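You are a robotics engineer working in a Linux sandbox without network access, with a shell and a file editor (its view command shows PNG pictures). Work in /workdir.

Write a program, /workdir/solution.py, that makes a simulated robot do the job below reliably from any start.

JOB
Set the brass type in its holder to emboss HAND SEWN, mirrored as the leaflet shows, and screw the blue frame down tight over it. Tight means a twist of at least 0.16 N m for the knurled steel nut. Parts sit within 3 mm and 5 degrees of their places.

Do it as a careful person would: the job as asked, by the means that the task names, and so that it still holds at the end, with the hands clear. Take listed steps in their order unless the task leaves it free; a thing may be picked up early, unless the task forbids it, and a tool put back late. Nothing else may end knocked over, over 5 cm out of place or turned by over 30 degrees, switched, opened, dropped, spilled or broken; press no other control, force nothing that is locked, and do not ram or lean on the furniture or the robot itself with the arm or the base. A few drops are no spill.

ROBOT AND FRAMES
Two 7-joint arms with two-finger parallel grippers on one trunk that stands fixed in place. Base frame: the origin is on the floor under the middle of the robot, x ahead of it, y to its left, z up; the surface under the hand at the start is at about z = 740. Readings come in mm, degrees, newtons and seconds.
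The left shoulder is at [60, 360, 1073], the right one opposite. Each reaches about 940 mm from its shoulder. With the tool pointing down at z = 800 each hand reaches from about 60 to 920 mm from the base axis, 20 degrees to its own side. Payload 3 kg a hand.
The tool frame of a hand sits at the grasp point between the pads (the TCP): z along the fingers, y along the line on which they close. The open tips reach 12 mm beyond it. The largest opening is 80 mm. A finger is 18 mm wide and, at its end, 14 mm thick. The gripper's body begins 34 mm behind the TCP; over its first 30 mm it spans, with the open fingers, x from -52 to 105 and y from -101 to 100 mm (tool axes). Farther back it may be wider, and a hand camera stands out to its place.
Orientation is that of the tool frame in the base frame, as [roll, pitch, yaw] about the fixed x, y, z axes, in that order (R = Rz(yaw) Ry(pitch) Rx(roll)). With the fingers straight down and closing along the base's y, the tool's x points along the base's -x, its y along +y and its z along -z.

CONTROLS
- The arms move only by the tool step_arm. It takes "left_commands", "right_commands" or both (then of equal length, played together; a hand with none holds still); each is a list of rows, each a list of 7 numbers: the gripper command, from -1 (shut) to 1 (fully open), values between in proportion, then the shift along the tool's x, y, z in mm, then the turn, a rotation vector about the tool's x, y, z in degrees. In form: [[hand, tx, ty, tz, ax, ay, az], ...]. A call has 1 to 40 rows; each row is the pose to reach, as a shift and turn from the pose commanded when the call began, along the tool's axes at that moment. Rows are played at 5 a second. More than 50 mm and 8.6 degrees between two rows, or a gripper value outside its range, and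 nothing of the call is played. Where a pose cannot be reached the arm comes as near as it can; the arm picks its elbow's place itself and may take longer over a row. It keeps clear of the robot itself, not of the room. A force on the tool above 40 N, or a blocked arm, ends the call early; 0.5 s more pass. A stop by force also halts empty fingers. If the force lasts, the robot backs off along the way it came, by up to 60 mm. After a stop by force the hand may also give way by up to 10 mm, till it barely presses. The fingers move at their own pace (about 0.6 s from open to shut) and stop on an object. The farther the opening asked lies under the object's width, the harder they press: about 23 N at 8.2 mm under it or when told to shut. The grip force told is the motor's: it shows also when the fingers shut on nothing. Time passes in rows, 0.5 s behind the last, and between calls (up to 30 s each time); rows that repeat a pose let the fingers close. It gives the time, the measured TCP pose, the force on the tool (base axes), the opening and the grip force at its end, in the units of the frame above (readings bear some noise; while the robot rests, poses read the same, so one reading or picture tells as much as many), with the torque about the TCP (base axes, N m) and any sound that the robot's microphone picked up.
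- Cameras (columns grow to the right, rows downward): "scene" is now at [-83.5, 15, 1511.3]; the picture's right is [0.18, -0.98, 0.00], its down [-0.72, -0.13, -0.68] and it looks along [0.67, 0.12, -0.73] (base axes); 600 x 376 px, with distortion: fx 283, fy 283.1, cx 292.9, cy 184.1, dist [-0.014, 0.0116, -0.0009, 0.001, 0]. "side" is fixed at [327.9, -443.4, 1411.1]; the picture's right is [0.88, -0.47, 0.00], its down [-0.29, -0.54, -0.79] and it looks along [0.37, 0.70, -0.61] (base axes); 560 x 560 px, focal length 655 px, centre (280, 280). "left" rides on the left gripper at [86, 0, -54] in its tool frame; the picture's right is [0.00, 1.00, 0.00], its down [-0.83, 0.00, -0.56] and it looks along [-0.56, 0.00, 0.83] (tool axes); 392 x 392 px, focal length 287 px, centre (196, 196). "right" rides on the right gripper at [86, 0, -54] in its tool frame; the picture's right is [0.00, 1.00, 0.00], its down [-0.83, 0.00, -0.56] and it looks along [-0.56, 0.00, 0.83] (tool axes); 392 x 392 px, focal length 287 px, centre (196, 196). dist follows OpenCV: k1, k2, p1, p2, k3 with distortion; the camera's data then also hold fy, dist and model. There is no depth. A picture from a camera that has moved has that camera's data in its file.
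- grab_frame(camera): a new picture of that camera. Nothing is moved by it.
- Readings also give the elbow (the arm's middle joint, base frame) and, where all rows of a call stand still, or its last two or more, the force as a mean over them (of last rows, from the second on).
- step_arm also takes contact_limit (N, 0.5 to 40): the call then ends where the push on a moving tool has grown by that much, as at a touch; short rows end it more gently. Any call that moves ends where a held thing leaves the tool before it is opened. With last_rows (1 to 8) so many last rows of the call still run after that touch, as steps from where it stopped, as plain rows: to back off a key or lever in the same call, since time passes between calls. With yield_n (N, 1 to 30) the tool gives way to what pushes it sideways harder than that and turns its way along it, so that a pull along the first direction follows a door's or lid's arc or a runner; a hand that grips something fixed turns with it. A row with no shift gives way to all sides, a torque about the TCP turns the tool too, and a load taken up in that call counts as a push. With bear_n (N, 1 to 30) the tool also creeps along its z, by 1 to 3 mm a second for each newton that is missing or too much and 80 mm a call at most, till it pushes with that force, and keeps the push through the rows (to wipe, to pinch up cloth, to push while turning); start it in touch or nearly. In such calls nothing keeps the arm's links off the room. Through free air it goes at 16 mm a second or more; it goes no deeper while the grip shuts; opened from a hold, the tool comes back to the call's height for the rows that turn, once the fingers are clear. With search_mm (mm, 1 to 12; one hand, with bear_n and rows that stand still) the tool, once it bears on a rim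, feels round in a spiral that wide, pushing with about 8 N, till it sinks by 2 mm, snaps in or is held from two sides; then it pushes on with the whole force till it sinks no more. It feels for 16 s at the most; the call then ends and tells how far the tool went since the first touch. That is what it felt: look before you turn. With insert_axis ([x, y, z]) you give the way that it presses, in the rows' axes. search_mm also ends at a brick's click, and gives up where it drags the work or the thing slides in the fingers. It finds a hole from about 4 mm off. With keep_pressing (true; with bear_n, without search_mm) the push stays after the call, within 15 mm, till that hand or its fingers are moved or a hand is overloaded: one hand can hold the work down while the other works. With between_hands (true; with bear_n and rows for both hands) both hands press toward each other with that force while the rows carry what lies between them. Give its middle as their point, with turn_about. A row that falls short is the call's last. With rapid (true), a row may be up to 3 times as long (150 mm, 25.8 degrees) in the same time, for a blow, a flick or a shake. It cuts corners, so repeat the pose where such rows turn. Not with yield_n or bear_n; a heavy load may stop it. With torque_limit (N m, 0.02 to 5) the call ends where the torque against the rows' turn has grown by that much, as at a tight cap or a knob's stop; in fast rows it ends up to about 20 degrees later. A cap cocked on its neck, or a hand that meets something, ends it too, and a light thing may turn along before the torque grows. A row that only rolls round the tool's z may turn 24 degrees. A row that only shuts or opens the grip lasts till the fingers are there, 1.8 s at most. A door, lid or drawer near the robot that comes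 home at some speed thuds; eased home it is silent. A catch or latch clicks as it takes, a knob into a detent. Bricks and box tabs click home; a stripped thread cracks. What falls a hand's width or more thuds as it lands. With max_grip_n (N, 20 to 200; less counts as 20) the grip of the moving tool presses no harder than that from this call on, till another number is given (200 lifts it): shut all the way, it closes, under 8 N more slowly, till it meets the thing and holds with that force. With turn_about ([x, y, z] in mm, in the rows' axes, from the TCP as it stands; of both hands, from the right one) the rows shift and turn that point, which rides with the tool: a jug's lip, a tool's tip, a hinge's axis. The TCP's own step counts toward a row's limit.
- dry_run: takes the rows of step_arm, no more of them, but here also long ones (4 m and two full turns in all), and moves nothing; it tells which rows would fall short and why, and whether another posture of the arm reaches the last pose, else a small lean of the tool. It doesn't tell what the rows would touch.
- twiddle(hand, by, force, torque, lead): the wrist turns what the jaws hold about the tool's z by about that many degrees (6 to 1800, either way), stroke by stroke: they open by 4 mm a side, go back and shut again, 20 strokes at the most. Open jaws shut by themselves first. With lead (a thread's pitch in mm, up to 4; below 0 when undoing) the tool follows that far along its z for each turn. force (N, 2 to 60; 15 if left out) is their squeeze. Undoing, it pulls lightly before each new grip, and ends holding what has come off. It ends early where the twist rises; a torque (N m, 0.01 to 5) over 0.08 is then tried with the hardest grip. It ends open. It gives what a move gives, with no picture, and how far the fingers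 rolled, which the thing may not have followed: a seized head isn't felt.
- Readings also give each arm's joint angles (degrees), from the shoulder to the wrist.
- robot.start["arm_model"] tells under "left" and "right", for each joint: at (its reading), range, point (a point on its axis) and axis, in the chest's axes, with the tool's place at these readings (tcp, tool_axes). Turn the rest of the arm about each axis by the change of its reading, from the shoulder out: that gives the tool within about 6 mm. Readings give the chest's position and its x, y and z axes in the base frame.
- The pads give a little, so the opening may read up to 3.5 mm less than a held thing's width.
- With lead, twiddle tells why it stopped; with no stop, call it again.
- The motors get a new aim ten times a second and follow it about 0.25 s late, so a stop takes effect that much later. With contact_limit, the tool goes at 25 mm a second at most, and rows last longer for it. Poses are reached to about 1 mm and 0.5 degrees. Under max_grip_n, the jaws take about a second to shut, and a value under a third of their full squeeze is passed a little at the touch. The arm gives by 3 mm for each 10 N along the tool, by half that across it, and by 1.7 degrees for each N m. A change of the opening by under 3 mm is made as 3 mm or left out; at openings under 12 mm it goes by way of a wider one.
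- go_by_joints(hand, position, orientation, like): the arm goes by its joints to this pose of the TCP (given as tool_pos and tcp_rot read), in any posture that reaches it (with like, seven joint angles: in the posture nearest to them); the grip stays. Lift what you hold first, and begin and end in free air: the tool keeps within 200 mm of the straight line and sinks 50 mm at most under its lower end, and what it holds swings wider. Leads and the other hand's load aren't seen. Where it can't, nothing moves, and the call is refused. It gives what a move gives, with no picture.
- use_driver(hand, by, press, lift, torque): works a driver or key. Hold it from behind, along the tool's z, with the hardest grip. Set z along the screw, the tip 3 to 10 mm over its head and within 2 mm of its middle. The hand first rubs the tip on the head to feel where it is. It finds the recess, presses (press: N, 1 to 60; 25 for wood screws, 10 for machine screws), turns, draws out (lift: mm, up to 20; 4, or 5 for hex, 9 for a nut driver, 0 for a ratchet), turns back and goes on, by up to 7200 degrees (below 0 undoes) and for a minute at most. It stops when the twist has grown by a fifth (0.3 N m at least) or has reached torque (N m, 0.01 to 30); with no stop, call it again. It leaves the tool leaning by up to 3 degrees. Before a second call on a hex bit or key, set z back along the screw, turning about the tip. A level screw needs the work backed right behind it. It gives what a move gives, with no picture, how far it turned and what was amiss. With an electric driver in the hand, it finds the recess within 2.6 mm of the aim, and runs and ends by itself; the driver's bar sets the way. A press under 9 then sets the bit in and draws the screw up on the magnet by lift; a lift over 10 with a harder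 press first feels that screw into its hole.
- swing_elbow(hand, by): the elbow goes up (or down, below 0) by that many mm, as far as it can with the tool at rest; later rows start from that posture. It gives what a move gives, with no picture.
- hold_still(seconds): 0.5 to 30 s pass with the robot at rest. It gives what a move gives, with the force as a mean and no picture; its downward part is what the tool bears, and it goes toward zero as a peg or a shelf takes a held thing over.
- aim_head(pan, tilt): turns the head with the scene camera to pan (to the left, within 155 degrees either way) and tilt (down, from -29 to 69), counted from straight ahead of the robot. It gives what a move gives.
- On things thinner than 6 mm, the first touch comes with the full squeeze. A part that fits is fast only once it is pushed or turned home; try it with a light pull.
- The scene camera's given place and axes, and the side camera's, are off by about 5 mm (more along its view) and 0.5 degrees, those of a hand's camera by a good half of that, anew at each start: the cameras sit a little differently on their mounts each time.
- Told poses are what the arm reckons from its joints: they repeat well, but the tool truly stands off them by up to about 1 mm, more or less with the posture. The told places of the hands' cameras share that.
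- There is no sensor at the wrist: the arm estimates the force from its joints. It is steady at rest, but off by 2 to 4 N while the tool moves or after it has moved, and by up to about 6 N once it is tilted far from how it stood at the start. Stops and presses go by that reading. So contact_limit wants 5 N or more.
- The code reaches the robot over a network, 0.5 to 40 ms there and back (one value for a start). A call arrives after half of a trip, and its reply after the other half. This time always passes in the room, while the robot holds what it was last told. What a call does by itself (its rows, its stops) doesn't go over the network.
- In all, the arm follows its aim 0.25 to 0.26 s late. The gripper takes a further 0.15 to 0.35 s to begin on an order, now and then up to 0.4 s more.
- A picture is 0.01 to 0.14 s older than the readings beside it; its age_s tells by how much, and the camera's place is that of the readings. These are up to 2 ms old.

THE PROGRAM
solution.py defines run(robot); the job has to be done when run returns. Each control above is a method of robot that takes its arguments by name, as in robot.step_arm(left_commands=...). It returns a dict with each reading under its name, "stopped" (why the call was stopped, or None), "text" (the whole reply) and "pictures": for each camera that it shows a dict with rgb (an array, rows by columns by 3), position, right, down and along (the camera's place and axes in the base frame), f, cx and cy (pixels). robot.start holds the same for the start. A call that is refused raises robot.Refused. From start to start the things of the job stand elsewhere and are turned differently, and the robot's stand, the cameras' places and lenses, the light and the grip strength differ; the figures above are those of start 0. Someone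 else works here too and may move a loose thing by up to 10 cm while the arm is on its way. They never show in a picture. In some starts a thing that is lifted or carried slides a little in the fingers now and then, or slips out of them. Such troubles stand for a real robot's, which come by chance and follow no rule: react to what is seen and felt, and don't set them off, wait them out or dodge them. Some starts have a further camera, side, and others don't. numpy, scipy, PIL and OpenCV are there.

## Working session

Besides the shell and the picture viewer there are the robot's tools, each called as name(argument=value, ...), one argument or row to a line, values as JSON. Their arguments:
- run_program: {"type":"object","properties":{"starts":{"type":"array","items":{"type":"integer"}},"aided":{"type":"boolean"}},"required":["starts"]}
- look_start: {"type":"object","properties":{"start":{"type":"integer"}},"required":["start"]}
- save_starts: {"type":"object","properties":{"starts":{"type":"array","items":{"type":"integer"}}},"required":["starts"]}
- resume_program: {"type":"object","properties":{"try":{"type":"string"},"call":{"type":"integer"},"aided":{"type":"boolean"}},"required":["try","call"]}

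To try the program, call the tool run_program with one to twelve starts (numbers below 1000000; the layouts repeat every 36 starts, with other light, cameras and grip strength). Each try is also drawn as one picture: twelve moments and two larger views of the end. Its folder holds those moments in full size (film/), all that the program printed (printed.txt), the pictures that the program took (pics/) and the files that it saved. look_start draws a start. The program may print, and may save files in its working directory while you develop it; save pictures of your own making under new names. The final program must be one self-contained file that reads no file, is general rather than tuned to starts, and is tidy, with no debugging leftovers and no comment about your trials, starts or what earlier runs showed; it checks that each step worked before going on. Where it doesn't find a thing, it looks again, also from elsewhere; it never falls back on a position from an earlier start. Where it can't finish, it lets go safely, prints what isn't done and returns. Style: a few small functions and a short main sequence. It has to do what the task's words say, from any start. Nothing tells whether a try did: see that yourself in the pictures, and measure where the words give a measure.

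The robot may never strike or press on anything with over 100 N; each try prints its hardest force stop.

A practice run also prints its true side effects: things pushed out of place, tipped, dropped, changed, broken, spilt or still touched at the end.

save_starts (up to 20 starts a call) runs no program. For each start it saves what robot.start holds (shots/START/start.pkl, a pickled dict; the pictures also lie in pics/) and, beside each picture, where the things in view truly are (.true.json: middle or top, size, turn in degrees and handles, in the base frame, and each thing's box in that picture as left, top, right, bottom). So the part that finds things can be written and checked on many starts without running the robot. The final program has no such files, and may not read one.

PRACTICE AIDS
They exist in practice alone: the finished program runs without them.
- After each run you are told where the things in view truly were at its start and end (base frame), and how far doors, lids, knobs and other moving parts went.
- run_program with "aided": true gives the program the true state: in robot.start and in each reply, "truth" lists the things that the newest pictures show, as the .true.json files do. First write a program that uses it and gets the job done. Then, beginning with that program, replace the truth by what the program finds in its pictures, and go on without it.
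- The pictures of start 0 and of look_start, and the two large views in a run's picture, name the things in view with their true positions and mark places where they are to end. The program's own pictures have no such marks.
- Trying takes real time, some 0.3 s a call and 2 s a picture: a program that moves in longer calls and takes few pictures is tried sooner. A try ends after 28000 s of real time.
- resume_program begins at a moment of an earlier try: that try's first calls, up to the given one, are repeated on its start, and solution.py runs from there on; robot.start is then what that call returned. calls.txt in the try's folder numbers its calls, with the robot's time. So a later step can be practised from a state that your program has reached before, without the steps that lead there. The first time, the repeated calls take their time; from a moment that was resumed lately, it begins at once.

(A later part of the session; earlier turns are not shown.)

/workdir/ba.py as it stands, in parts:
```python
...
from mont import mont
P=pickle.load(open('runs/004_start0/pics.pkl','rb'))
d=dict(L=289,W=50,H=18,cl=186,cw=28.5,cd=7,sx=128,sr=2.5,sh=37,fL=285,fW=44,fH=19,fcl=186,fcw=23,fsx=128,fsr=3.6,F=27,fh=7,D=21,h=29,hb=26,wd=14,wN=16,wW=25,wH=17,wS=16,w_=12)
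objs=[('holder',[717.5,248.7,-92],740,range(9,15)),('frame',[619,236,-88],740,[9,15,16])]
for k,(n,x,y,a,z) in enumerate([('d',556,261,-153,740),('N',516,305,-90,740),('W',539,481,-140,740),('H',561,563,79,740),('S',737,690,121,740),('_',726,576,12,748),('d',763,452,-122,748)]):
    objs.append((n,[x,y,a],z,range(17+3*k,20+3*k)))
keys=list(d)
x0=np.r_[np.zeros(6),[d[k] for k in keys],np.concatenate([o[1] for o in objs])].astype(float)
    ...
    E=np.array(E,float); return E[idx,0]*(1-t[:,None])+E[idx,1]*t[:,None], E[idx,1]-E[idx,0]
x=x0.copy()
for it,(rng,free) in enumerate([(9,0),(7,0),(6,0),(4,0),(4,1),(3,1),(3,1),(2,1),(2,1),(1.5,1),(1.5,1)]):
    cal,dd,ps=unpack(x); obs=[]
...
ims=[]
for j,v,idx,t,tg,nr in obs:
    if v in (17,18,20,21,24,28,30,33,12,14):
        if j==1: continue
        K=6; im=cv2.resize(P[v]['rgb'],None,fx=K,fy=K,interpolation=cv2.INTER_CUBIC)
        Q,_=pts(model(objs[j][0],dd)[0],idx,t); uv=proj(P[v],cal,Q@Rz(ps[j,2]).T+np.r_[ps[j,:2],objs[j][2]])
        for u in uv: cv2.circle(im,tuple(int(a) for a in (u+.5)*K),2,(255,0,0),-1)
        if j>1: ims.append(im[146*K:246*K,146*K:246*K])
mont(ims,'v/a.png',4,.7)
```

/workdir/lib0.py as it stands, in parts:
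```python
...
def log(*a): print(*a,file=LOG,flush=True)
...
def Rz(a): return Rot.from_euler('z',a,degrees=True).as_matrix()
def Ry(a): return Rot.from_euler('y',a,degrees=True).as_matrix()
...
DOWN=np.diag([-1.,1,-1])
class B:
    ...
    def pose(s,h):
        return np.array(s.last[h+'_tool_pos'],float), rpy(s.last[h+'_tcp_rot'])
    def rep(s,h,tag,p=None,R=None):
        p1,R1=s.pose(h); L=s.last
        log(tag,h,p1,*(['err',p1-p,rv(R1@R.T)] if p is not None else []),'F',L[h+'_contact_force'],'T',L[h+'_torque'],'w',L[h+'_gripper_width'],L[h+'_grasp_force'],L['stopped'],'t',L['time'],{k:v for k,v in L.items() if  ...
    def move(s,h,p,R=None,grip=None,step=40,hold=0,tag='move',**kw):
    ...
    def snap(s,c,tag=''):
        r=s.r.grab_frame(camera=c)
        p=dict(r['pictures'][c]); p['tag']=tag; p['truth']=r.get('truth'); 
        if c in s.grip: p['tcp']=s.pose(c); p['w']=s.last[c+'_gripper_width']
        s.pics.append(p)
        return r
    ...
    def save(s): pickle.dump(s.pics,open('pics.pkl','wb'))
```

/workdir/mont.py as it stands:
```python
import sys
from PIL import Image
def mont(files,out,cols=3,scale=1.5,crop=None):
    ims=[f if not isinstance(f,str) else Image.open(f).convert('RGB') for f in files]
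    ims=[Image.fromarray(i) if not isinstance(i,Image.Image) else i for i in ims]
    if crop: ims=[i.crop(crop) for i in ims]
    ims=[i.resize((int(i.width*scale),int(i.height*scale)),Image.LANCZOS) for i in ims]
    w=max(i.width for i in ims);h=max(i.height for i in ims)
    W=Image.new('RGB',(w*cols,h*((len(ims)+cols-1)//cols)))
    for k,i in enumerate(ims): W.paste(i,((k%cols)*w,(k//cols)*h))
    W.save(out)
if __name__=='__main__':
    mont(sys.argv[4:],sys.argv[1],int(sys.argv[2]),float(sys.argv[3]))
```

run_program(
  starts=[0],
  aided=true,
)

```text
start 0: the program ran to its end; ended at 145 s after 123 calls; force stops 0; side effects: none; picture: runs/005_start0/film.png
truly, at the start (base frame, mm): type holder middle [766.0, 247.0, 758.0], turned -92.0 degrees; diamond type block middle [763.0, 452.0, 764.0], turned -122.0 degrees; letter n type block middle [832.0, 452.0, 756.0], turned -133.0 degrees; letter w type block middle [539.0, 481.0, 756.0], turned -140.0 degrees; letter e type block middle [497.0, 26.0, 756.0], turned 153.0 degrees; letter s type block middle [737.0, 690.0, 756.0], turned 121.0 degrees; blank space block middle [726.0, 576.0, 761.0], turned 12.0 degrees; letter d type block middle [696.0, -132.0, 756.0], turned 131.0 degrees; letter n type block middle [516.0, 305.0, 756.0], turned -90.0 degrees; letter a type block middle [621.0, -79.0, 756.0], turned 137.0 degrees; letter h type block middle [561.0, 563.0, 756.0], turned 79.0 degrees; diamond type block middle [556.0, 261.0, 756.0], turned -153.0 degrees; blue clamp frame middle [619.0, 236.0, 756.0], turned -88.0 degrees; knurled steel nut middle [785.0, -80.0, 751.0], turned -150.0 degrees; knurled steel nut middle [486.0, 171.0, 745.0], turned -50.0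 degrees; letter m type block middle [715.0, 5.0, 764.0], turned -91.0 degrees
truly, at the end (base frame, mm): type holder middle [766.0, 247.0, 758.0], turned -92.0 degrees; diamond type block middle [763.0, 452.0, 764.0], turned -122.0 degrees; letter n type block middle [832.0, 452.0, 756.0], turned -133.0 degrees; letter w type block middle [539.0, 481.0, 756.0], turned -140.0 degrees; letter e type block middle [497.0, 26.0, 756.0], turned 153.0 degrees; letter s type block middle [737.0, 690.0, 756.0], turned 121.0 degrees; blank space block middle [726.0, 576.0, 761.0], turned 12.0 degrees; letter d type block middle [696.0, -132.0, 756.0], turned 131.0 degrees; letter n type block middle [516.0, 305.0, 756.0], turned -90.0 degrees; letter a type block middle [621.0, -79.0, 756.0], turned 137.0 degrees; letter h type block middle [561.0, 563.0, 756.0], turned 79.0 degrees; diamond type block middle [556.0, 261.0, 756.0], turned -153.0 degrees; blue clamp frame middle [619.0, 236.0, 756.0], turned -88.0 degrees; knurled steel nut middle [785.0, -80.0, 751.0], turned -150.0 degrees; knurled steel nut middle [486.0, 171.0, 745.0], turned -50.0 degrees; letter t type block middle [775.0, 3.0, 764.0], turned -91.0 degrees
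```

```bash
cd /workdir; d=$(ls -d runs/*|tail -1); cut -c1-210 $d/log.txt | grep -v "^right_\|^left_\|^chest\|^head" | head -52; tail -1 $d/log.txt | cut -c1-1500
```

```text
move right [ 450.1 -299.7 1049.4] err [ 0.1  0.3 -0.6] [ 0.2 -0.1  0. ] F [-0.5, -0.5, 0.4] T [0.0, 0.1, -0.02] w 80.0 0.1 None t 2.5 
move left [429.2 349.6 850.3] err [-0.8 -0.4  0.3] [ 0.1  0.1 -0. ] F [-0.6, 0.0, 0.8] T [-0.14, -0.15, -0.1] w 80.0 0.0 None t 4.5 
hold left [430.3 349.9 850.1] F [0.1, -0.8, 0.9] T [-0.1, -0.1, -0.13] w 80.0 0.0 None t 6.0 
hold left [430.3 349.9 850.1] F [0.1, -0.7, 1.0] T [-0.12, -0.1, -0.12] w 80.0 0.0 None t 7.5 
  srv left [430.3 349.9 850.1] err [ 0.6 -0.2  0.2] [ 0. -0. -0.] F [0.3, -0.7, 1.0] T [-0.11, -0.09, -0.09] w 80.0 0.0 None t 8.2 
      -> [ 0.3 -0.1  0.1] [ 0. -0. -0.]
  srv left [429.6 350.3 850.2] err [0.2 0.1 0.4] [ 0. -0. -0.] F [-0.1, -0.8, 0.2] T [-0.05, -0.16, -0.11] w 80.0 0.0 None t 9.0 
      -> [-0.4  0.3  0.2] [ 0. -0. -0.]
  srv left [429.5 350.2 850.2] err [-0.3  0.3  0.6] [ 0. -0. -0.] F [-0.3, -0.8, 0.3] T [-0.04, -0.18, -0.11] w 80.0 0.1 None t 9.7 
      -> [-0.5  0.2  0.2] [ 0. -0. -0.]
move left [430.  349.7 820.9] err [ 0.  -0.3  0.9] [ 0. -0. -0.] F [-0.3, -2.4, -0.6] T [0.1, 0.01, 0.05] w 80.0 0.0 None t 10.4 
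  srv left [429.9 349.7 819.1] err [-0.1 -0.6  0. ] [ 0. -0. -0.] F [-0.5, -1.1, 0.0] T [0.01, -0.04, 0.04] w 80.0 0.1 None t 11.1 
      -> [-0.1 -0.3 -0.9] [ 0. -0. -0.]
  srv left [430.8 351.  820.6] err [0.7 0.4 0.6] [ 0. -0. -0.] F [-1.4, -2.0, 0.4] T [0.09, -0.14, -0.05] w 80.0 0.0 None t 11.8 
      -> [0.8 1.  0.6] [ 0. -0. -0.]
move left [430.5 350.2 800.5] err [0.5 0.2 0.5] [ 0. -0. -0.] F [-0.5, -0.6, 0.9] T [-0.04, -0.15, 0.05] w 80.0 0.0 None t 13.4 
move left [430.4 350.2 800.2] err [0.4 0.2 0.2] [ 0. -0. -0.] F [-0.7, -0.8, 0.7] T [-0.01, -0.19, 0.09] w 80.0 0.0 None t 14.1 
move left [430.5 350.2 800.2] err [0.2 0.2 0.2] [ 0. -0. -0.] F [-0.6, -0.7, 0.7] T [0.01, -0.14, 0.07] w 80.0 0.0 None t 14.8 
move left [430.4 350.2 800.2] err [-0.2  0.2  0.2] [ 0. -0. -0.] F [-0.6, -0.7, 0.6] T [-0.01, -0.16, 0.11] w 80.0 0.0 None t 15.5 
move left [431.  350.3 800.2] err [0.1 0.3 0.2] [ 0. -0. -0.] F [0.0, -0.4, 0.8] T [-0.09, -0.09, 0.05] w 80.0 0.2 None t 16.3 
move left [431.2 350.3 800.3] err [0.  0.3 0.3] [ 0. -0. -0.] F [0.2, -0.3, 0.7] T [-0.08, -0.07, 0.06] w 80.0 0.1 None t 17.0 
move left [430.1 349.7 800.2] err [ 0.1 -0.3  0.2] [ 0. -0. -0.] F [0.0, -0.8, 0.6] T [0.0, -0.13, 0.07] w 49.9 0.1 None t 18.3 
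move left [430.1 349.8 800.2] err [ 0.1 -0.2  0.2] [ 0. -0. -0.] F [0.0, -0.8, 0.7] T [0.01, -0.12, 0.05] w 30.0 0.0 None t 19.9 
move left [430.1 349.8 800.2] err [ 0.1 -0.2  0.2] [ 0. -0. -0.] F [0.0, -0.7, 0.5] T [0.0, -0.14, 0.07] w 19.9 0.0 None t 21.4 
move left [430.1 349.7 800.2] err [ 0.1 -0.3  0.2] [ 0. -0. -0.] F [0.0, -0.7, 0.7] T [0.04, -0.12, 0.06] w 0.0 18.1 None t 23.1 
move left [429.7 349.7 760.2] err [-0.3 -0.3  0.2] [ 0. -0. -0.] F [-0.7, -0.6, 0.0] T [-0.16, -0.04, 0.02] w 0.0 18.1 None t 23.9 
table left [430.1 349.9 752.5] err [ 0.1 -0.1 12.5] [ 0. -0. -0.] F [0.7, -0.8, -0.5] T [-0.08, 0.12, 0.03] w 0.0 18.3 stopped in row 6 (left hand): the force on the tool changed by as much as was asked; the co
time: 25.7
left joints allow a turn about the tool's z of: [260.0, -170.0]
stopped in row 6 (left hand): the force on the tool changed by as much as was asked; the commanded pose now lies on the row's line, as far along as the tool got
hold left [430.  349.9 752.5] F [0.6, -0.9, -0.6] T [-0.1, 0.11, 0.03] w 0.0 17.7 None t 27.2 
move left [429.7 350.1 849.4] err [-0.3  0.1 -0.6] [-0.  -0.1  0. ] F [0.8, -1.1, -1.1] T [-0.09, 0.09, -0.08] w 0.0 17.8 None t 28.3 
move left [722.4 357.3 849.5] err [ 0.63  0.37 -0.5 ] [0.21 0.29 0.2 ] F [-0.7, -1.7, 0.4] T [-0.07, -0.03, 0.03] w 0.0 18.3 None t 30.5 
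move left [722.3 356.5 784.7] err [ 0.53 -0.43 -0.3 ] [ 0.2  -0.01  0.3 ] F [-0.5, -0.7, -0.2] T [0.07, -0.16, 0.01] w 0.0 17.8 None t 31.4 
top left [722.1 356.5 775.3] err [ 0.33 -0.43 15.3 ] [0.2  0.09 0.3 ] F [-0.3, -1.0, 1.4] T [0.07, -0.1, 0.03] w 0.0 17.8 stopped in row 7 (left hand): the force on the tool changed by as much as was asked; the
hold left [722.3 356.5 775.2] F [-0.4, -1.1, 1.4] T [0.07, -0.11, 0.02] w 0.0 18.2 None t 34.9 
move left [720.9 357.8 849.8] err [-0.87  0.87 -0.2 ] [-0.  -0.1  0. ] F [0.2, 0.4, -1.0] T [-0.28, 0.04, -0.13] w 0.0 18.2 None t 35.8 
move left [716.8 250.8 850.3] err [-1.2  1.8  0.3] [-0.2  -0.09 -0.  ] F [-0.4, -0.9, 0.1] T [-0.11, 0.01, -0.01] w 0.0 18.3 None t 36.9 
move left [717.5 249.7 781.1] err [-0.5  0.7  1.1] [-0.3  -0.09 -0.1 ] F [-0.2, -1.8, -0.4] T [0.05, -0.02, -0.02] w 0.0 18.0 None t 37.9 
floor left [717.7 249.2 764.5] err [-0.3  0.2  9.5] [-0.3  -0.09 -0.1 ] F [-0.8, -1.5, -0.8] T [-0.02, -0.1, 0.17] w 0.0 18.1 stopped in row 11 (left hand): the force on the tool changed by as much as was asked
hold left [717.8 249.3 764.5] F [-0.9, -1.6, -0.8] T [-0.02, -0.11, 0.18] w 0.0 18.4 None t 42.1 
move left [717.9 249.3 849.8] err [-0.1  0.3 -0.2] [0. 0. 0.] F [-0.1, 1.1, -0.5] T [-0.23, 0.06, 0.0] w 0.0 17.5 None t 43.3 
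move left [722.4 376.4 849.9] err [-0.08 -1.02 -0.1 ] [ 0.  -0.  -0.3] F [-0.3, -0.4, -0.6] T [-0.06, -0.05, 0.06] w 0.0 17.7 None t 44.6 
move left [722.4 378.4 796.9] err [-0.08  0.98 -0.1 ] [ 0.2  -0.01 -0.2 ] F [0.1, -0.7, -0.4] T [-0.02, -0.1, 0.03] w 0.0 18.4 None t 45.5 
stud left [722.8 377.8 789.6] err [ 0.32  0.38 17.6 ] [ 0.2  -0.01 -0.2 ] F [-1.3, -0.3, -0.2] T [0.01, -0.2, 0.04] w 0.0 18.1 stopped in row 7 (left hand): the force on the tool changed by as much as was asked
hold left [722.8 377.8 789.5] F [-1.3, -0.3, -0.2] T [0.0, -0.18, 0.03] w 0.0 18.4 None t 49.0 
move left [722.1 377.2 849.3] err [-0.38 -0.22 -0.7 ] [-0.1  0.   0. ] F [1.3, -1.1, -0.9] T [0.02, 0.11, -0.03] w 0.0 18.0 None t 49.9 
move left [649.5 350.1 879.6] err [-0.5  0.1 -0.4] [-0.2   0.11  0.1 ] F [0.5, -0.4, -0.4] T [0.01, 0.06, -0.03] w 79.6 0.0 None t 51.6 
move left [723.1 398.  825.4] err [ 0.11 -0.24 -0.52] [ 0.09 -0.18 -0.22] F [-2.0, -1.4, -0.1] T [-0.02, -0.25, 0.17] w 79.6 0.1 None t 54.6 
move left [697.2 384.1 825.5] err [-0.33 -0.03 -0.42] [-0.23 -0.21  0.06] F [-2.2, -0.1, -1.3] T [0.08, -0.17, 0.1] w 79.6 0.1 None t 56.7 
move left [751.9 369.6 823.9] err [-0.9  -0.4  -0.83] [-0.09 -0.    0.14] F [0.6, -0.6, -0.7] T [-0.18, 0.11, -0.08] w 79.6 0.0 None t 59.0 
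move left [702.  330.  825.6] err [-1.27  0.   -0.25] [-0.1   0.1   0.17] F [-0.4, -0.9, -0.6] T [0.11, -0.01, 0.0] w 79.6 0.1 None t 60.7 
{'stopped': None, 'text': 'right hand would fall short: row 1, 2 (row 1: the arm is stretched; short by 30.0 mm and 0.0 degrees; another posture of the arm reaches the last pose)', 'right hand would fall short': 'row 1, 2 (row 1: the arm is stretched; short by 30.0 mm and 0.0 degrees; another posture of the arm reaches the last pose)', 'truth': [{'name': 'type holder', 'centre': [766.0, 247.0, 758.0], 'size': [289.0, 147.0, 37.0], 'yaw': -92.0, 'tilt': 0, 'foot_top_z': [740.0, 777.0]}, {'name': 'diamond type block', 'centre': [763.0, 452.0, 764.0], 'size': [14.0, 27.0, 32.0], 'yaw': -122.0, 'tilt': 0, 'foot_top_z': [748.0, 780.0]}, {'name': 'letter n type block', 'centre': [832.0, 452.0, 756.0], 'size': [16.0, 27.0, 32.0], 'yaw': -133.0, 'tilt': 0, 'foot_top_z': [740.0, 772.0]}, {'name': 'letter w type block', 'centre': [539.0, 481.0, 756.0], 'size': [25.0, 27.0, 32.0], 'yaw': -140.0, 'tilt': 0, 'foot_top_z': [740.0, 772.0]}, {'name': 'letter e type block', 'centre': [497.0, 26.0, 756.0], 'size': [16.0, 27.0, 32.0], 'yaw': 153.0, 'tilt': 0, 'foot_top_z': [740.0, 772.0]}, {'name': 'letter s type block', 'centre': [737.0, 690.0, 756.0], 'size': [16.0, 27.0, 32.0], 'yaw': 121.0, 'tilt': 0, 'foot_top_z': [740.0, 772.0]}, {'name': 'blank space block', 'centre': [726.0, 576.0, 761.0], 'size': [12.0, 27.0, 26.0], 'yaw': 12.0, 'tilt': 0, 'foot_top_z': [748.0, 774.0]}, {'name': 'letter d type block', 'centre': [696.0, -132.0, 756.0], 'size': [18.0, 27.0, 32.0], 'yaw': 131.0, 'tilt': 0
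```

```bash
cd /workdir
python3 - <<'E'
import re
s=open('ba.py').read()
s=s.replace("P=pickle.load(open('runs/004_start0/pics.pkl','rb'))","P=pickle.load(open('runs/004_start0/pics.pkl','rb'))+pickle.load(open('runs/005_start0/pics.pkl','rb'))[5:]")
s=s.replace("H=18,cl=186,cw=28.5,cd=7","H=22.8,cl=187,cw=29,cd=10.8").replace("fh=7,D=21,h=29","fh=10,D=21,h=29.5").replace("sr=2.5","sr=2.8").replace("w_=12","w_=12,wE=16")
s=s.replace("range(9,15)),","list(range(9,15))+list(range(38,47))),").replace("[9,15,16]","[9,15,16,47,48,49,50]")
s=s.replace("objs.append((n,[x,y,a],z,range(17+3*k,20+3*k)))","objs.append((n,[x,y,a],z,list(range(17+3*k,20+3*k))+{0:[69],1:[54,55,56],2:[57,58,59],3:[67],4:[68]}.get(k,[])))\nobjs.append(('E',[497,26,153],740,[60,61,62]))")
s=s.replace("[(9,0),(7,0),(6,0),","[(5,0),(4,0),").replace("x=x0.copy()","x=x0.copy(); x[:6]=[-1,-1.6,3,-.14,0,.28]")
s=s.replace("if v in (17,18,20,21,24,28,30,33,12,14):","if v in (38,39,41,47,49,54,55,57,58,60,61,45):").replace("        if j==1: continue\n","").replace("if j>1: ims.append(im[146*K:246*K,146*K:246*K])","ims.append(im[146*K:246*K,146*K:246*K] if j>1 else cv2.resize(im[116*K:276*K,116*K:276*K],(100*K,100*K),interpolation=cv2.INTER_AREA))")
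open('ba.py','w').write(s)
E
python3 ba.py
```

```text
[-1.06 -0.81  1.92 -0.03  0.01  0.21] {'L': 286.95, 'W': 49.89, 'H': 22.94, 'cl': 186.66, 'cw': 29.61, 'cd': 11.63, 'sx': 128.5, 'sr': 2.05, 'sh': 36.94, 'fL': 284.95, 'fW': 43.47, 'fH': 18.75, 'fcl': 186.99, 'fcw': 22.99, 'fsx': 128.46, 'fsr': 3.47, 'F': 27.15, 'fh': 10.2, 'D': 20.61, 'h': 29.31, 'hb': 25.25, 'wd': 13.38, 'wN': 16.19, 'wW': 24.04, 'wH': 16.28, 'wS': 15.41, 'w_': 11.89, 'wE': 15.05} [[ 718.8  249.1  -92. ]
 [ 619.   236.9  -88. ]
 [ 555.7  261.7 -152.9]
 [ 516.3  305.   -90.1]
 [ 539.   482.  -140.3]
 [ 560.8  563.4   78.4]
 [ 737.1  690.2  121.1]
 [ 726.2  576.4   11.5]
 [ 763.3  452.7 -122.6]
 [ 497.6   26.7  151.5]] 0.406931390287813
```

View /workdir/v/a.png

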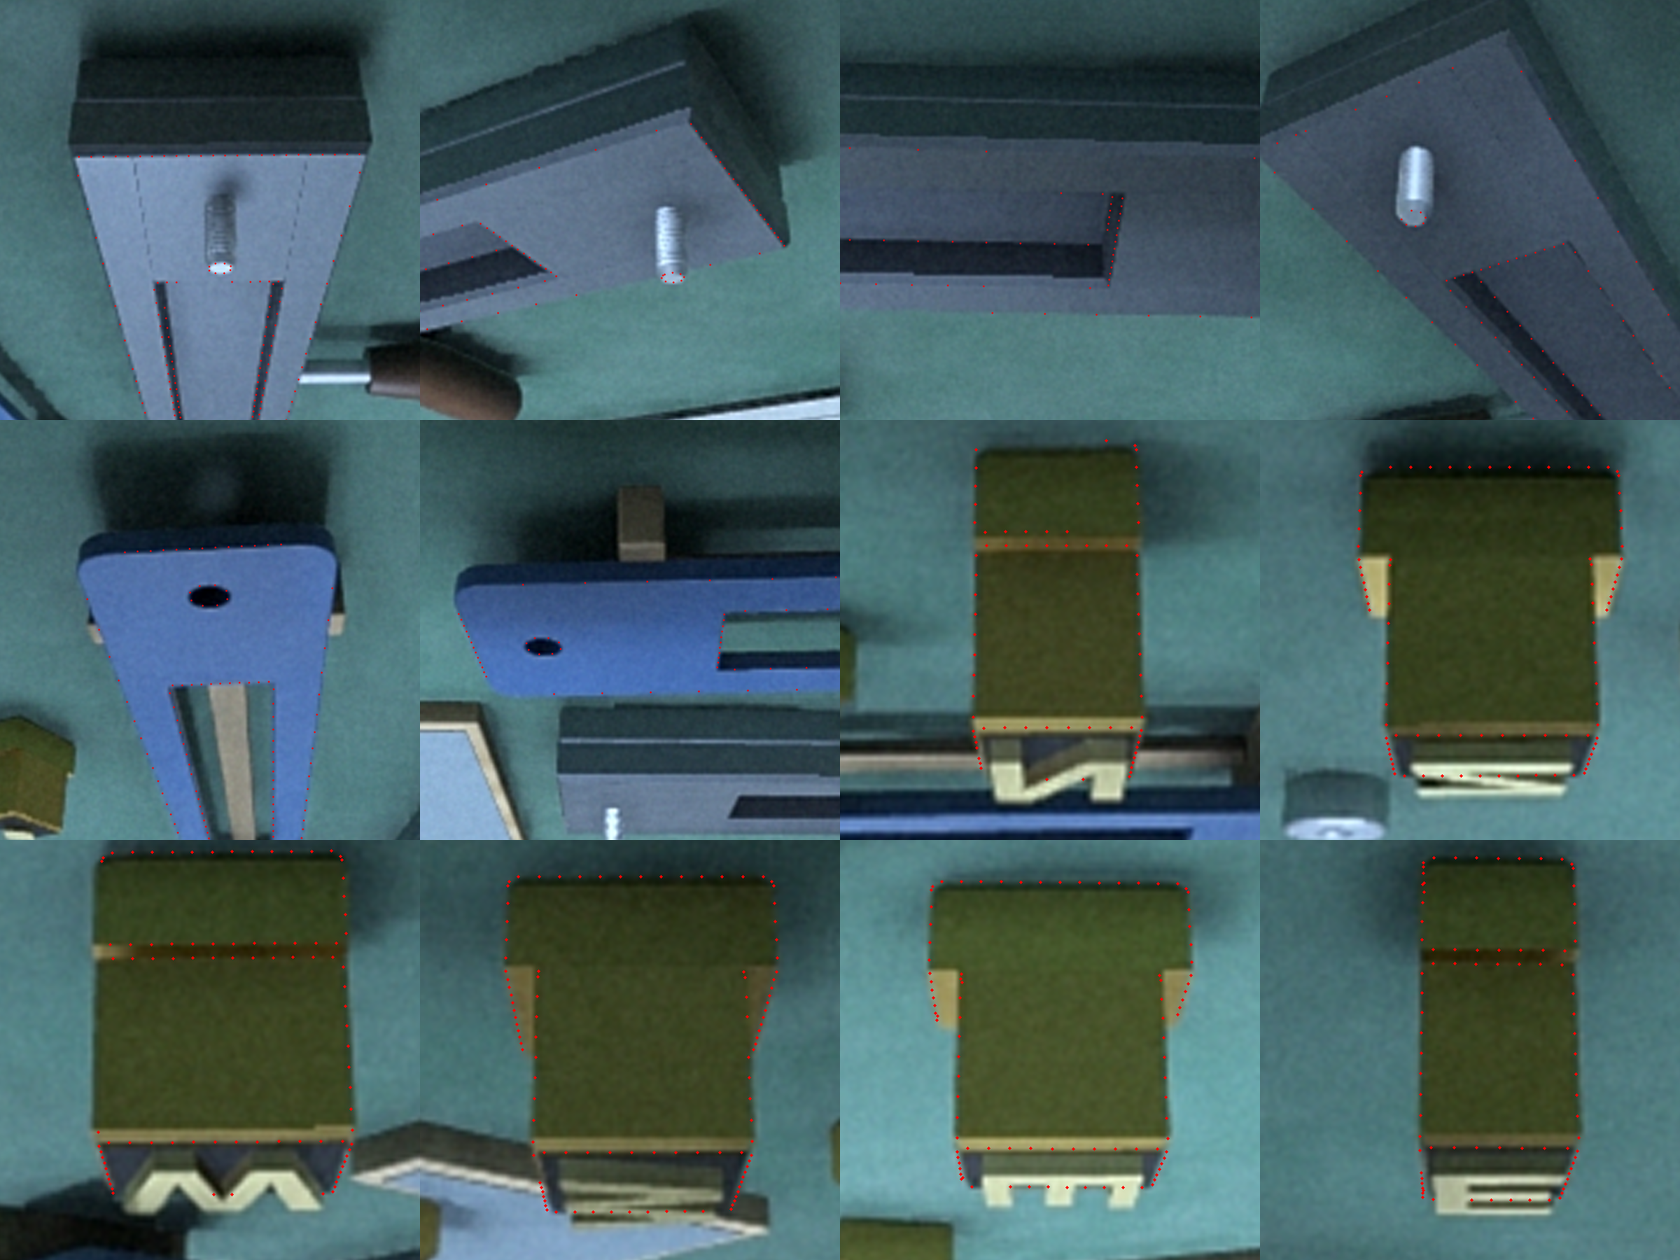

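```bash
cd /workdir
cat lib0.py > solution.py; cat >> solution.py <<'E'
def run(robot):
    b=B(robot); h='left'
    b.move('right',[450,-300,1050],DOWN)
    b.move(h,[430,450,900],DOWN,grip=-.5,hold=2)
    for a,z in ((20,775),(30,790),(40,805),(50,820),(-35,770),(-45,775),(-55,785),(-65,795)):
        R=Rz(-90)@Ry(-a)@DOWN
        b.move(h,[400,480,z+30],R); b.move(h,[400,480,z],hold=2); b.move(h,[400,480,z-45],contact_limit=6,step=2,tag=f'tilt{a}'); b.move(h,[400,480,z+40])
    H=np.array([718.8,249.1,740]); RH=Rz(-92)
    def g(w): return w/40-1
    for (x,y,a,w,slot,side) in ((555.7,261.7,-152.9,13.5,-86,-1),(516.3,305,-90,16.2,-70.6,-1),(539,482,-140.3,24.3,-49.9,-1),(497.6,26.7,152,15.3,-29.6,1)):
        RB=Rz(a); G=np.diag([1.,-1,-1]) if side>0 else np.diag([-1.,1,-1])
        if a==152: RB=Rz(a)
        if a==-152.9 or a==-140.3: pass
        off=np.array([max(0,10.5-w/2),0,25.]); R=RB@G
        if slot==-86: R=Rz(a+180)@G; RB=Rz(a+180)
        p=np.array([x,y,740])+RB@off
        b.move(h,np.r_[b.cmd[h][0][:2],850]); b.move(h,p+[0,0,85],Rz(0)@DOWN); b.move(h,p+[0,0,60],R,grip=g(32),hold=3); b.snap(h,'hover')
        b.move(h,p,hold=2,step=20); b.snap(h,'at'); b.move(h,p,grip=-1,hold=3,tag='grip'); b.snap(h,'gripped')
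        b.move(h,p+[0,0,60],hold=2); b.snap(h,'lifted')
        q=H+RH@(off+[slot,0,12]); R=RH@G
        b.move(h,(p+q)/2+[0,0,60],DOWN);b.move(h,q+[0,0,45],R,hold=3); b.snap(h,'over')
        b.move(h,q+RH@[1.5,0,36],hold=1); b.move(h,q+RH@[1.5,0,1],step=3,contact_limit=7,tag='down'); b.move(h,q+[0,0,.5],hold=2,tag='slide'); b.snap(h,'in')
        b.move(h,q+[0,0,.5],grip=g(30),hold=3,tag='open'); b.move(h,q+[0,0,60],hold=2); r=b.snap(h,'after')
        log([ (t['name'],t['centre'],t['yaw'],t['tilt']) for t in r['truth'] if t['centre'][2]>765 or 'holder' in t['name']])
    G=DOWN; RF=Rz(-88); off=np.array([12,0,27.-1.5]); p=np.array([619,236.9,740])+RF@off
    b.move(h,p+[0,0,90],DOWN); b.move(h,p+[0,0,60],RF@G,grip=g(56),hold=3); b.snap(h,'fhover'); b.move(h,p,hold=2,step=20); b.move(h,p,grip=-1,hold=3,tag='fgrip'); b.snap(h,'fgrip')
    b.move(h,p+[0,0,60],hold=2,step=20); b.snap(h,'flift')
    q=H+RH@(off+[0,0,9]); b.move(h,q+[0,0,51],RH@G,hold=3,step=20); b.snap(h,'fover'); b.move(h,q+[0,0,25],hold=2); b.snap(h,'fover2')
    b.move(h,q+[0,0,-2],step=2,contact_limit=7,tag='fdown'); b.snap(h,'fin'); b.move(h,b.cmd[h][0],grip=g(56),hold=3); b.move(h,q+[0,0,70],hold=2); r=b.snap(h,'fafter')
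    log([ (t['name'],t['centre'],t['yaw'],t['tilt']) for t in r['truth'] if t['centre'][2]>765 or 'holder' in t['name']])
    p=np.array([486.3,171.5,754]); b.move(h,p+[0,0,90],DOWN,grip=g(34));b.move(h,p+[0,0,50],hold=2); b.snap(h,'nhover'); b.move(h,p,hold=2,step=20); b.move(h,p,grip=-1,hold=3,tag='ngrip'); b.snap(h,'ngrip')
    b.move(h,p+[0,0,90]); q=H+RH@[-128.5,0,37+14]; b.move(h,q+[0,0,40],hold=3); b.snap(h,'nover'); b.move(h,q+[0,0,15],hold=2); b.snap(h,'nover2')
    b.move(h,q+[0,0,-8],step=1,contact_limit=6,tag='ndown'); b.snap(h,'non')
    for k in range(5):
        b.last=robot.twiddle(hand=h,by=1080,force=15,torque=0.22,lead=0.8); b.rep(h,'twiddle'); r=b.snap(h,'tw')
        log([ (t['name'],t['centre'],t['yaw'],t['tilt']) for t in r['truth'] if 'nut' in t['name'] or 'holder' in t['name'] or 'frame' in t['name']])
    log(b.last['text'])
    b.cmd[h]=b.pose(h); b.move(h,q+[0,0,80],grip=0,hold=2); b.snap(h,'nafter')
    b.save()
E
```

```text
(no output)
```

run_program(
  starts=[0],
  aided=true,
)

```text
start 0: the program ran to its end; ended at 263 s after 156 calls; force stops 0; side effects: none; picture: runs/006_start0/film.png
truly, at the start (base frame, mm): type holder middle [766.0, 247.0, 758.0], turned -92.0 degrees; diamond type block middle [763.0, 452.0, 764.0], turned -122.0 degrees; letter n type block middle [832.0, 452.0, 756.0], turned -133.0 degrees; letter w type block middle [539.0, 481.0, 756.0], turned -140.0 degrees; letter e type block middle [497.0, 26.0, 756.0], turned 153.0 degrees; letter s type block middle [737.0, 690.0, 756.0], turned 121.0 degrees; blank space block middle [726.0, 576.0, 761.0], turned 12.0 degrees; letter d type block middle [696.0, -132.0, 756.0], turned 131.0 degrees; letter n type block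 middle [516.0, 305.0, 756.0], turned -90.0 degrees; letter a type block middle [621.0, -79.0, 756.0], turned 137.0 degrees; letter h type block middle [561.0, 563.0, 756.0], turned 79.0 degrees; diamond type block middle [556.0, 261.0, 756.0], turned -153.0 degrees; blue clamp frame middle [619.0, 236.0, 756.0], turned -88.0 degrees; knurled steel nut middle [785.0, -80.0, 751.0], turned -150.0 degrees; knurled steel nut middle [486.0, 171.0, 745.0], turned -50.0 degrees; letter m type block middle [715.0, 5.0, 764.0], turned -91.0 degrees
truly, at the end (base frame, mm): type holder middle [766.0, 247.0, 758.0], turned -92.0 degrees; diamond type block middle [763.0, 452.0, 764.0], turned -122.0 degrees; letter n type block middle [832.0, 452.0, 756.0], turned -133.0 degrees; letter w type block middle [720.0, 298.0, 768.0], turned -92.0 degrees; letter e type block middle [720.0, 278.0, 768.0], turned -92.0 degrees; letter s type block middle [737.0, 690.0, 756.0], turned 121.0 degrees; blank space block middle [726.0, 576.0, 761.0], turned 12.0 degrees; letter d type block middle [696.0, -132.0, 756.0], turned 131.0 degrees; letter n type block middle [721.0, 319.0, 768.0], turned -92.0 degrees; letter a type block middle [621.0, -79.0, 756.0], turned 137.0 degrees; letter h type block middle [561.0, 563.0, 756.0], turned 79.0 degrees; diamond type block middle [722.0, 334.0, 768.0], turned 88.0 degrees; blue clamp frame middle [719.0, 249.0, 765.0], turned -92.0 degrees; knurled steel nut middle [785.0, -80.0, 751.0], turned -150.0 degrees; knurled steel nut middle [720.0, 405.0, 745.0], turned 130.0 degrees; type board middle [705.0, 505.0, 744.0], turned -90.0 degrees
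```

```bash
cd /workdir; d=$(ls -d runs/*|tail -1); grep -v "^right_\|^left_\|^chest\|^head\|^move" $d/log.txt | sed 's/the force on the tool changed.*got//; s/T \[[^]]*\]//; s/ type block//g' | cut -c1-520
```

```text
tilt20 left [400.6 479.7 754.6] err [ 0.6 -0.3 24.6] [-0.2 -0.   0.1] F [-0.3, -1.9, -0.7]  w 19.9 0.1 stopped in row 13 (left hand):  t 11.6 
tilt30 left [399.8 479.8 755.1] err [-0.2 -0.2 10.1] [ 0.3  -0.17 -0.  ] F [-2.1, -1.0, -0.5]  w 19.9 0.1 stopped in row 20 (left hand):  t 19.2 
tilt40 left [400.  480.7 763.9] err [0.  0.7 3.9] [ 0.    0.08 -0.06] F [-2.7, -0.5, -1.5]  w 19.9 0.2 stopped in row 23 (left hand):  t 27.3 
tilt50 left [400.3 480.3 782. ] err [0.3 0.3 7. ] [-0.1  0.  -0.1] F [-3.5, -0.3, -2.5]  w 19.9 0.0 stopped in row 21 (left hand):  t 35.4 
tilt-35 left [399.5 480.  755.2] err [-0.5  0.  30.2] [-0.2 -0.   0.2] F [2.0, -0.6, 0.3]  w 19.9 0.1 stopped in row 10 (left hand):  t 42.8 
tilt-45 left [399.8 479.4 755. ] err [-0.2 -0.6 25. ] [ 0.2   0.07 -0.13] F [1.7, 1.0, 1.9]  w 19.5 0.1 stopped in row 13 (left hand):  t 48.8 
tilt-55 left [399.9 479.9 756.5] err [-0.1 -0.1 16.5] [-0.3  0.  -0.1] F [3.5, 1.0, 1.3]  w 19.9 0.1 stopped in row 17 (left hand):  t 55.6 
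tilt-65 left [400.6 479.7 768.4] err [ 0.6 -0.3 18.4] [ 0.2   0.25 -0.06] F [2.2, 0.0, 4.1]  w 19.9 0.1 stopped in row 16 (left hand):  t 62.3 
grip left [558.7 264.1 765.4] err [-0.34  0.69  0.4 ] [-0.09 -0.05  0.4 ] F [0.9, -0.6, -0.4]  w 20.7 22.8 None t 72.5 
down left [721.6 329.5 778.8] err [-0.02 -0.3   0.8 ] [ 0.1 -0.1 -0.1] F [0.4, -4.4, -1.6]  w 20.7 23.1 None t 82.5 
slide left [721.5 329.5 778.9] err [-0.17 -1.8   1.4 ] [-0.01 -0.2  -0.2 ] F [-1.7, -7.7, 0.9]  w 20.7 23.4 None t 83.6 
open left [721.5 329.5 778.8] err [-0.17 -1.8   1.3 ] [-0.01 -0.2  -0.2 ] F [-0.3, -2.0, 0.7]  w 30.8 0.1 None t 85.8 
[('type holder', [766.0, 247.0, 758.0], -92.0, 0), ('diamond', [722.0, 334.0, 768.0], 88.0, 0)]
grip left [516.3 303.1 765.8] err [0.  0.5 0.8] [-0.1 -0.2  0.2] F [-0.9, -0.5, 0.3]  w 20.7 23.2 None t 97.6 
down left [721.2 317.  779.1] err [0.07 1.24 1.1 ] [ 0.1 -0.1 -0. ] F [-0.1, -1.6, -1.3]  w 20.7 22.8 None t 109.3 
slide left [721.2 317.1 779. ] err [ 0.02 -0.16  1.5 ] [-0.01 -0.2  -0.  ] F [0.2, -3.9, -1.2]  w 20.7 24.1 None t 110.4 
open left [721.1 318.3 778.4] err [-0.08  1.04  0.9 ] [-0.01 -0.2  -0.  ] F [0.4, -0.8, -0.5]  w 29.6 0.1 None t 112.1 
[('type holder', [766.0, 247.0, 758.0], -92.0, 0), ('letter n', [721.0, 319.0, 768.0], -92.0, 0), ('diamond', [722.0, 334.0, 768.0], 88.0, 0)]
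grip left [539.  482.7 765.8] err [0.  0.7 0.8] [ 0.19 -0.23  0.3 ] F [0.1, -0.5, -0.1]  w 20.7 22.8 None t 125.3 
down left [720.6 298.4 779.3] err [0.11 0.93 1.3 ] [ 0.09 -0.2   0.4 ] F [-0.3, -0.9, -1.9]  w 20.7 23.2 None t 138.2 
slide left [720.6 298.7 779.1] err [ 0.06 -0.27  1.6 ] [-0.11 -0.2   0.1 ] F [-2.2, -4.3, -0.4]  w 20.7 22.9 None t 139.3 
open left [720.6 298.6 778.9] err [ 0.06 -0.37  1.4 ] [-0.01 -0.2   0.3 ] F [0.4, -0.3, 0.2]  w 29.6 0.1 None t 141.3 
[('type holder', [766.0, 247.0, 758.0], -92.0, 0), ('letter w', [721.0, 298.0, 768.0], -92.0, 0), ('letter n', [721.0, 319.0, 768.0], -92.0, 0), ('diamond', [722.0, 334.0, 768.0], 88.0, 0)]
grip left [495.8  28.7 764.7] err [ 0.72  0.66 -0.3 ] [ 0.22 -0.23  0.3 ] F [-0.6, 0.0, -0.6]  w 20.7 23.4 None t 151.6 
down left [719.5 274.9 779.4] err [-0.18  0.57  1.4 ] [ 0.09 -0.4  -0.1 ] F [0.5, -4.8, -0.1]  w 20.7 23.0 None t 161.7 
slide left [719.4 275.1 778.6] err [-0.33 -0.73  1.1 ] [ 0.09 -0.4  -0.2 ] F [-0.7, -5.6, 0.3]  w 20.7 22.9 None t 162.8 
open left [719.2 275.  778.1] err [-0.53 -0.83  0.6 ] [ 0.09 -0.4  -0.1 ] F [-0.3, -1.3, 0.0]  w 29.6 0.1 None t 164.7 
[('type holder', [766.0, 247.0, 758.0], -92.0, 0), ('letter w', [721.0, 298.0, 768.0], -92.0, 0), ('letter e', [720.0, 278.0, 768.0], -92.0, 0), ('letter n', [721.0, 319.0, 768.0], -92.0, 0), ('diamond', [722.0, 334.0, 768.0], 88.0, 0)]
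fgrip left [619.9 225.8 766.2] err [0.48 0.89 0.7 ] [ 0.21 -0.29  0.3 ] F [-0.6, 0.0, -0.2]  w 43.7 23.4 None t 175.6 
fdown left [719.1 238.6 775.4] err [0.72 1.49 2.9 ] [ 0.2  -0.11  0.1 ] F [-1.5, 0.6, 1.3]  w 43.7 23.2 None t 183.8 
[('type holder', [766.0, 247.0, 758.0], -92.0, 0), ('letter w', [721.0, 298.0, 768.0], -92.0, 0), ('letter e', [720.0, 278.0, 768.0], -92.0, 0), ('letter n', [721.0, 319.0, 768.0], -92.0, 0), ('diamond', [722.0, 334.0, 768.0], 88.0, 0)]
ngrip left [486.6 172.3 753.8] err [ 0.3  0.8 -0.2] [-0.1 -0.4 -0. ] F [0.4, -1.1, 0.7]  w 21.1 23.1 None t 194.4 
ndown left [723.2 378.9 790.6] err [-0.08  1.38  7.6 ] [-0.1 -0.4 -0. ] F [0.5, -1.0, -0.9]  w 21.1 23.2 stopped in row 21 (left hand):  t 204.1 
twiddle left [728.  382.9 792.5] F [0.0, -0.3, -0.5]  w 10.9 19.8 the grip shut on nothing t 236.0 {'fingers rolled': 400.0, 'strokes': 3}
[('type holder', [766.0, 247.0, 758.0], -92.0, 0), ('blue clamp frame', [719.0, 249.0, 765.0], -92.0, 0), ('knurled steel nut', [785.0, -80.0, 751.0], -150.0, 45), ('knurled steel nut', [729.0, 383.0, 779.0], -41.0, 89)]
twiddle left [727.8 374.4 790.8] F [0.0, -0.2, -0.8]  w 0.0 18.2 the grip shut on nothing t 255.6 {'fingers rolled': 170.0, 'strokes': 2}
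[('type holder', [766.0, 247.0, 758.0], -92.0, 0), ('blue clamp frame', [719.0, 249.0, 765.0], -92.0, 0), ('knurled steel nut', [785.0, -80.0, 751.0], -150.0, 45), ('knurled steel nut', [720.0, 405.0, 745.0], 130.0, 0)]
twiddle left [727.8 374.4 790.8] F [0.0, -0.1, -0.9]  w 0.0 18.7 the jaws are shut, and hold nothing t 257.6 {'fingers rolled': 0.0, 'strokes': 0}
[('type holder', [766.0, 247.0, 758.0], -92.0, 0), ('blue clamp frame', [719.0, 249.0, 765.0], -92.0, 0), ('knurled steel nut', [785.0, -80.0, 751.0], -150.0, 45), ('knurled steel nut', [720.0, 405.0, 745.0], 130.0, 0)]
twiddle left [727.8 374.4 790.8] F [0.0, -0.3, -0.9]  w 0.0 18.0 the jaws are shut, and hold nothing t 259.7 {'fingers rolled': 0.0, 'strokes': 0}
[('type holder', [766.0, 247.0, 758.0], -92.0, 0), ('blue clamp frame', [719.0, 249.0, 765.0], -92.0, 0), ('knurled steel nut', [785.0, -80.0, 751.0], -150.0, 45), ('knurled steel nut', [720.0, 405.0, 745.0], 130.0, 0)]
twiddle left [727.8 374.4 790.8] F [-0.1, -0.3, -0.9]  w 0.0 18.1 the jaws are shut, and hold nothing t 261.7 {'fingers rolled': 0.0, 'strokes': 0}
[('type holder', [766.0, 247.0, 758.0], -92.0, 0), ('blue clamp frame', [719.0, 249.0, 765.0], -92.0, 0), ('knurled steel nut', [785.0, -80.0, 751.0], -150.0, 45), ('knurled steel nut', [720.0, 405.0, 745.0], 130.0, 0)]
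time: 261.7
fingers rolled: 0.0
strokes: 0
stopped: the jaws are shut, and hold nothing
```

```bash
cd /workdir
d=runs/006_start0; grep "^move" $d/log.txt | sed 's/T \[[^]]*\]//' | sed -n '26,50p' | cut -c1-110; python3 -c "
import pickle
from mont import mont
P=pickle.load(open('runs/006_start0/pics.pkl','rb'))
print([(i,p['tag']) for i,p in enumerate(P)])
mont([P[i]['rgb'] for i in (7,11,13,18,25,27,31,32,34,36,37,39)],'v/a.png',4,1.2)
"
```

```text
move left [399.3 480.2 834.9] err [-0.7  0.2 -0.1] [-0.1   0.04 -0.01] F [2.0, 1.8, 2.7]  w 19.9 0.2 None t 63
move left [399.1 480.4 849.9] err [-0.9  0.4 -0.1] [ 0.    0.04 -0.01] F [3.8, 1.6, 2.7]  w 19.9 0.0 None t 63
move left [559.5 264.5 849.8] err [ 0.46  1.09 -0.2 ] [ 0.  -0.1  0.4] F [-0.8, -1.5, -0.2]  w 19.9 0.1 None t
move left [558.9 263.9 825.4] err [-0.14  0.49  0.4 ] [-0.09 -0.05 -0.1 ] F [1.2, -0.2, -1.0]  w 31.6 0.0 None
move left [558.8 264.  765.5] err [-0.24  0.59  0.5 ] [-0.09 -0.05 -0.1 ] F [0.9, -0.7, -0.2]  w 31.6 0.1 None
move left [559.2 263.8 825.5] err [0.16 0.39 0.5 ] [-0.09 -0.05  0.4 ] F [-0.5, -0.2, -0.3]  w 20.7 23.0 None 
move left [640.1 297.9 831.7] err [-0.25  0.55  0.7 ] [ 0.2 -0.1  0.2] F [0.3, -0.3, -1.2]  w 20.7 23.0 None t
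move left [721.9 332.2 823. ] err [0.23 0.9  1.  ] [ 0.19 -0.21 -0.  ] F [-0.9, -2.2, 0.0]  w 20.7 22.9 None t
move left [721.1 330.9 813.8] err [-0.52  1.1   0.8 ] [ 0.19 -0.21 -0.  ] F [0.1, -1.3, -0.4]  w 20.7 22.9 Non
move left [721.6 332.2 838.2] err [-0.07  0.9   1.2 ] [-0.01 -0.2   0.3 ] F [0.4, -0.1, -0.3]  w 30.8 0.0 None
move left [721.3 332.  850.8] err [-0.37  0.7   0.8 ] [-0.01 -0.2   0.3 ] F [-0.9, -1.6, 0.6]  w 30.8 0.0 None
move left [516.1 303.6 850. ] err [-0.2  1.   0. ] [ 0.  -0.4  0.4] F [0.0, -0.3, -0.6]  w 30.8 0.0 None t 90.
move left [516.3 303.4 825.4] err [0.  0.8 0.4] [-0.1 -0.2  0.3] F [-0.1, -1.2, -0.8]  w 30.8 0.1 None t 94.3 
move left [516.3 303.1 765.7] err [0.  0.5 0.7] [-0.1 -0.2  0.2] F [-1.0, -0.3, 0.3]  w 30.8 0.1 None t 95.9 
move left [515.8 302.9 825. ] err [-0.5  0.3  0. ] [-0.1 -0.2  0.3] F [-0.3, -0.8, -0.9]  w 20.7 22.8 None t 9
move left [618.6 310.1 832.2] err [-0.14  0.17  1.2 ] [-0.  -0.2 -0.1] F [-0.7, -1.4, -1.9]  w 20.7 22.5 None 
move left [720.9 318.5 823.2] err [-0.28  1.24  1.2 ] [ 0.2  -0.11 -0.  ] F [-0.1, -1.1, -0.6]  w 20.7 22.8 No
move left [720.8 317.2 814.3] err [-0.33  1.44  1.3 ] [ 0.1 -0.1  0.1] F [-0.7, -1.5, -0.9]  w 20.7 22.7 None 
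move left [720.7 318.2 838.2] err [-0.48  0.94  1.2 ] [-0.  -0.1 -0. ] F [-0.6, -0.8, -0.9]  w 29.6 0.0 None t
move left [720.8 318.4 850.9] err [-0.38  1.14  0.9 ] [-0.  -0.1 -0. ] F [-0.4, -1.6, -1.1]  w 29.6 0.1 None t
move left [538.6 482.7 850.8] err [-0.4  0.7  0.8] [ 0.2 -0.1  0.3] F [-0.3, 0.4, 0.0]  w 29.6 0.1 None t 117.
move left [538.4 482.3 825.9] err [-0.6  0.3  0.9] [ 0.12 -0.29  0.3 ] F [-0.6, -0.4, 0.1]  w 32.8 0.1 None t 
move left [539.1 482.7 765.8] err [0.1 0.7 0.8] [ 0.12 -0.29  0.3 ] F [0.3, -0.6, -0.4]  w 32.8 0.0 None t 123
move left [538.5 482.5 825.7] err [-0.5  0.5  0.7] [ 0.19 -0.23  0.3 ] F [-0.9, -2.3, -1.9]  w 20.7 23.0 None 
move left [629.5 391.4 831.4] err [-0.27  0.92  0.4 ] [ 0.2 -0.2 -0.2] F [-0.7, -0.4, -1.6]  w 20.7 23.1 None 
[(0, 'hover'), (1, 'at'), (2, 'gripped'), (3, 'lifted'), (4, 'over'), (5, 'in'), (6, 'after'), (7, 'hover'), (8, 'at'), (9, 'gripped'), (10, 'lifted'), (11, 'over'), (12, 'in'), (13, 'after'), (14, 'hover'), (15, 'at'), (16, 'gripped'), (17, 'lifted'), (18, 'over'), (19, 'in'), (20, 'after'), (21, 'hover'), (22, 'at'), (23, 'gripped'), (24, 'lifted'), (25, 'over'), (26, 'in'), (27, 'after'), (28, 'fhover'), (29, 'fgrip'), (30, 'flift'), (31, 'fover'), (32, 'fover2'), (33, 'fin'), (34, 'fafter'), (35, 'nhover'), (36, 'ngrip'), (37, 'nover'), (38, 'nover2'), (39, 'non'), (40, 'tw'), (41, 'tw'), (42, 'tw'), (43, 'tw'), (44, 'tw'), (45, 'nafter')]
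```

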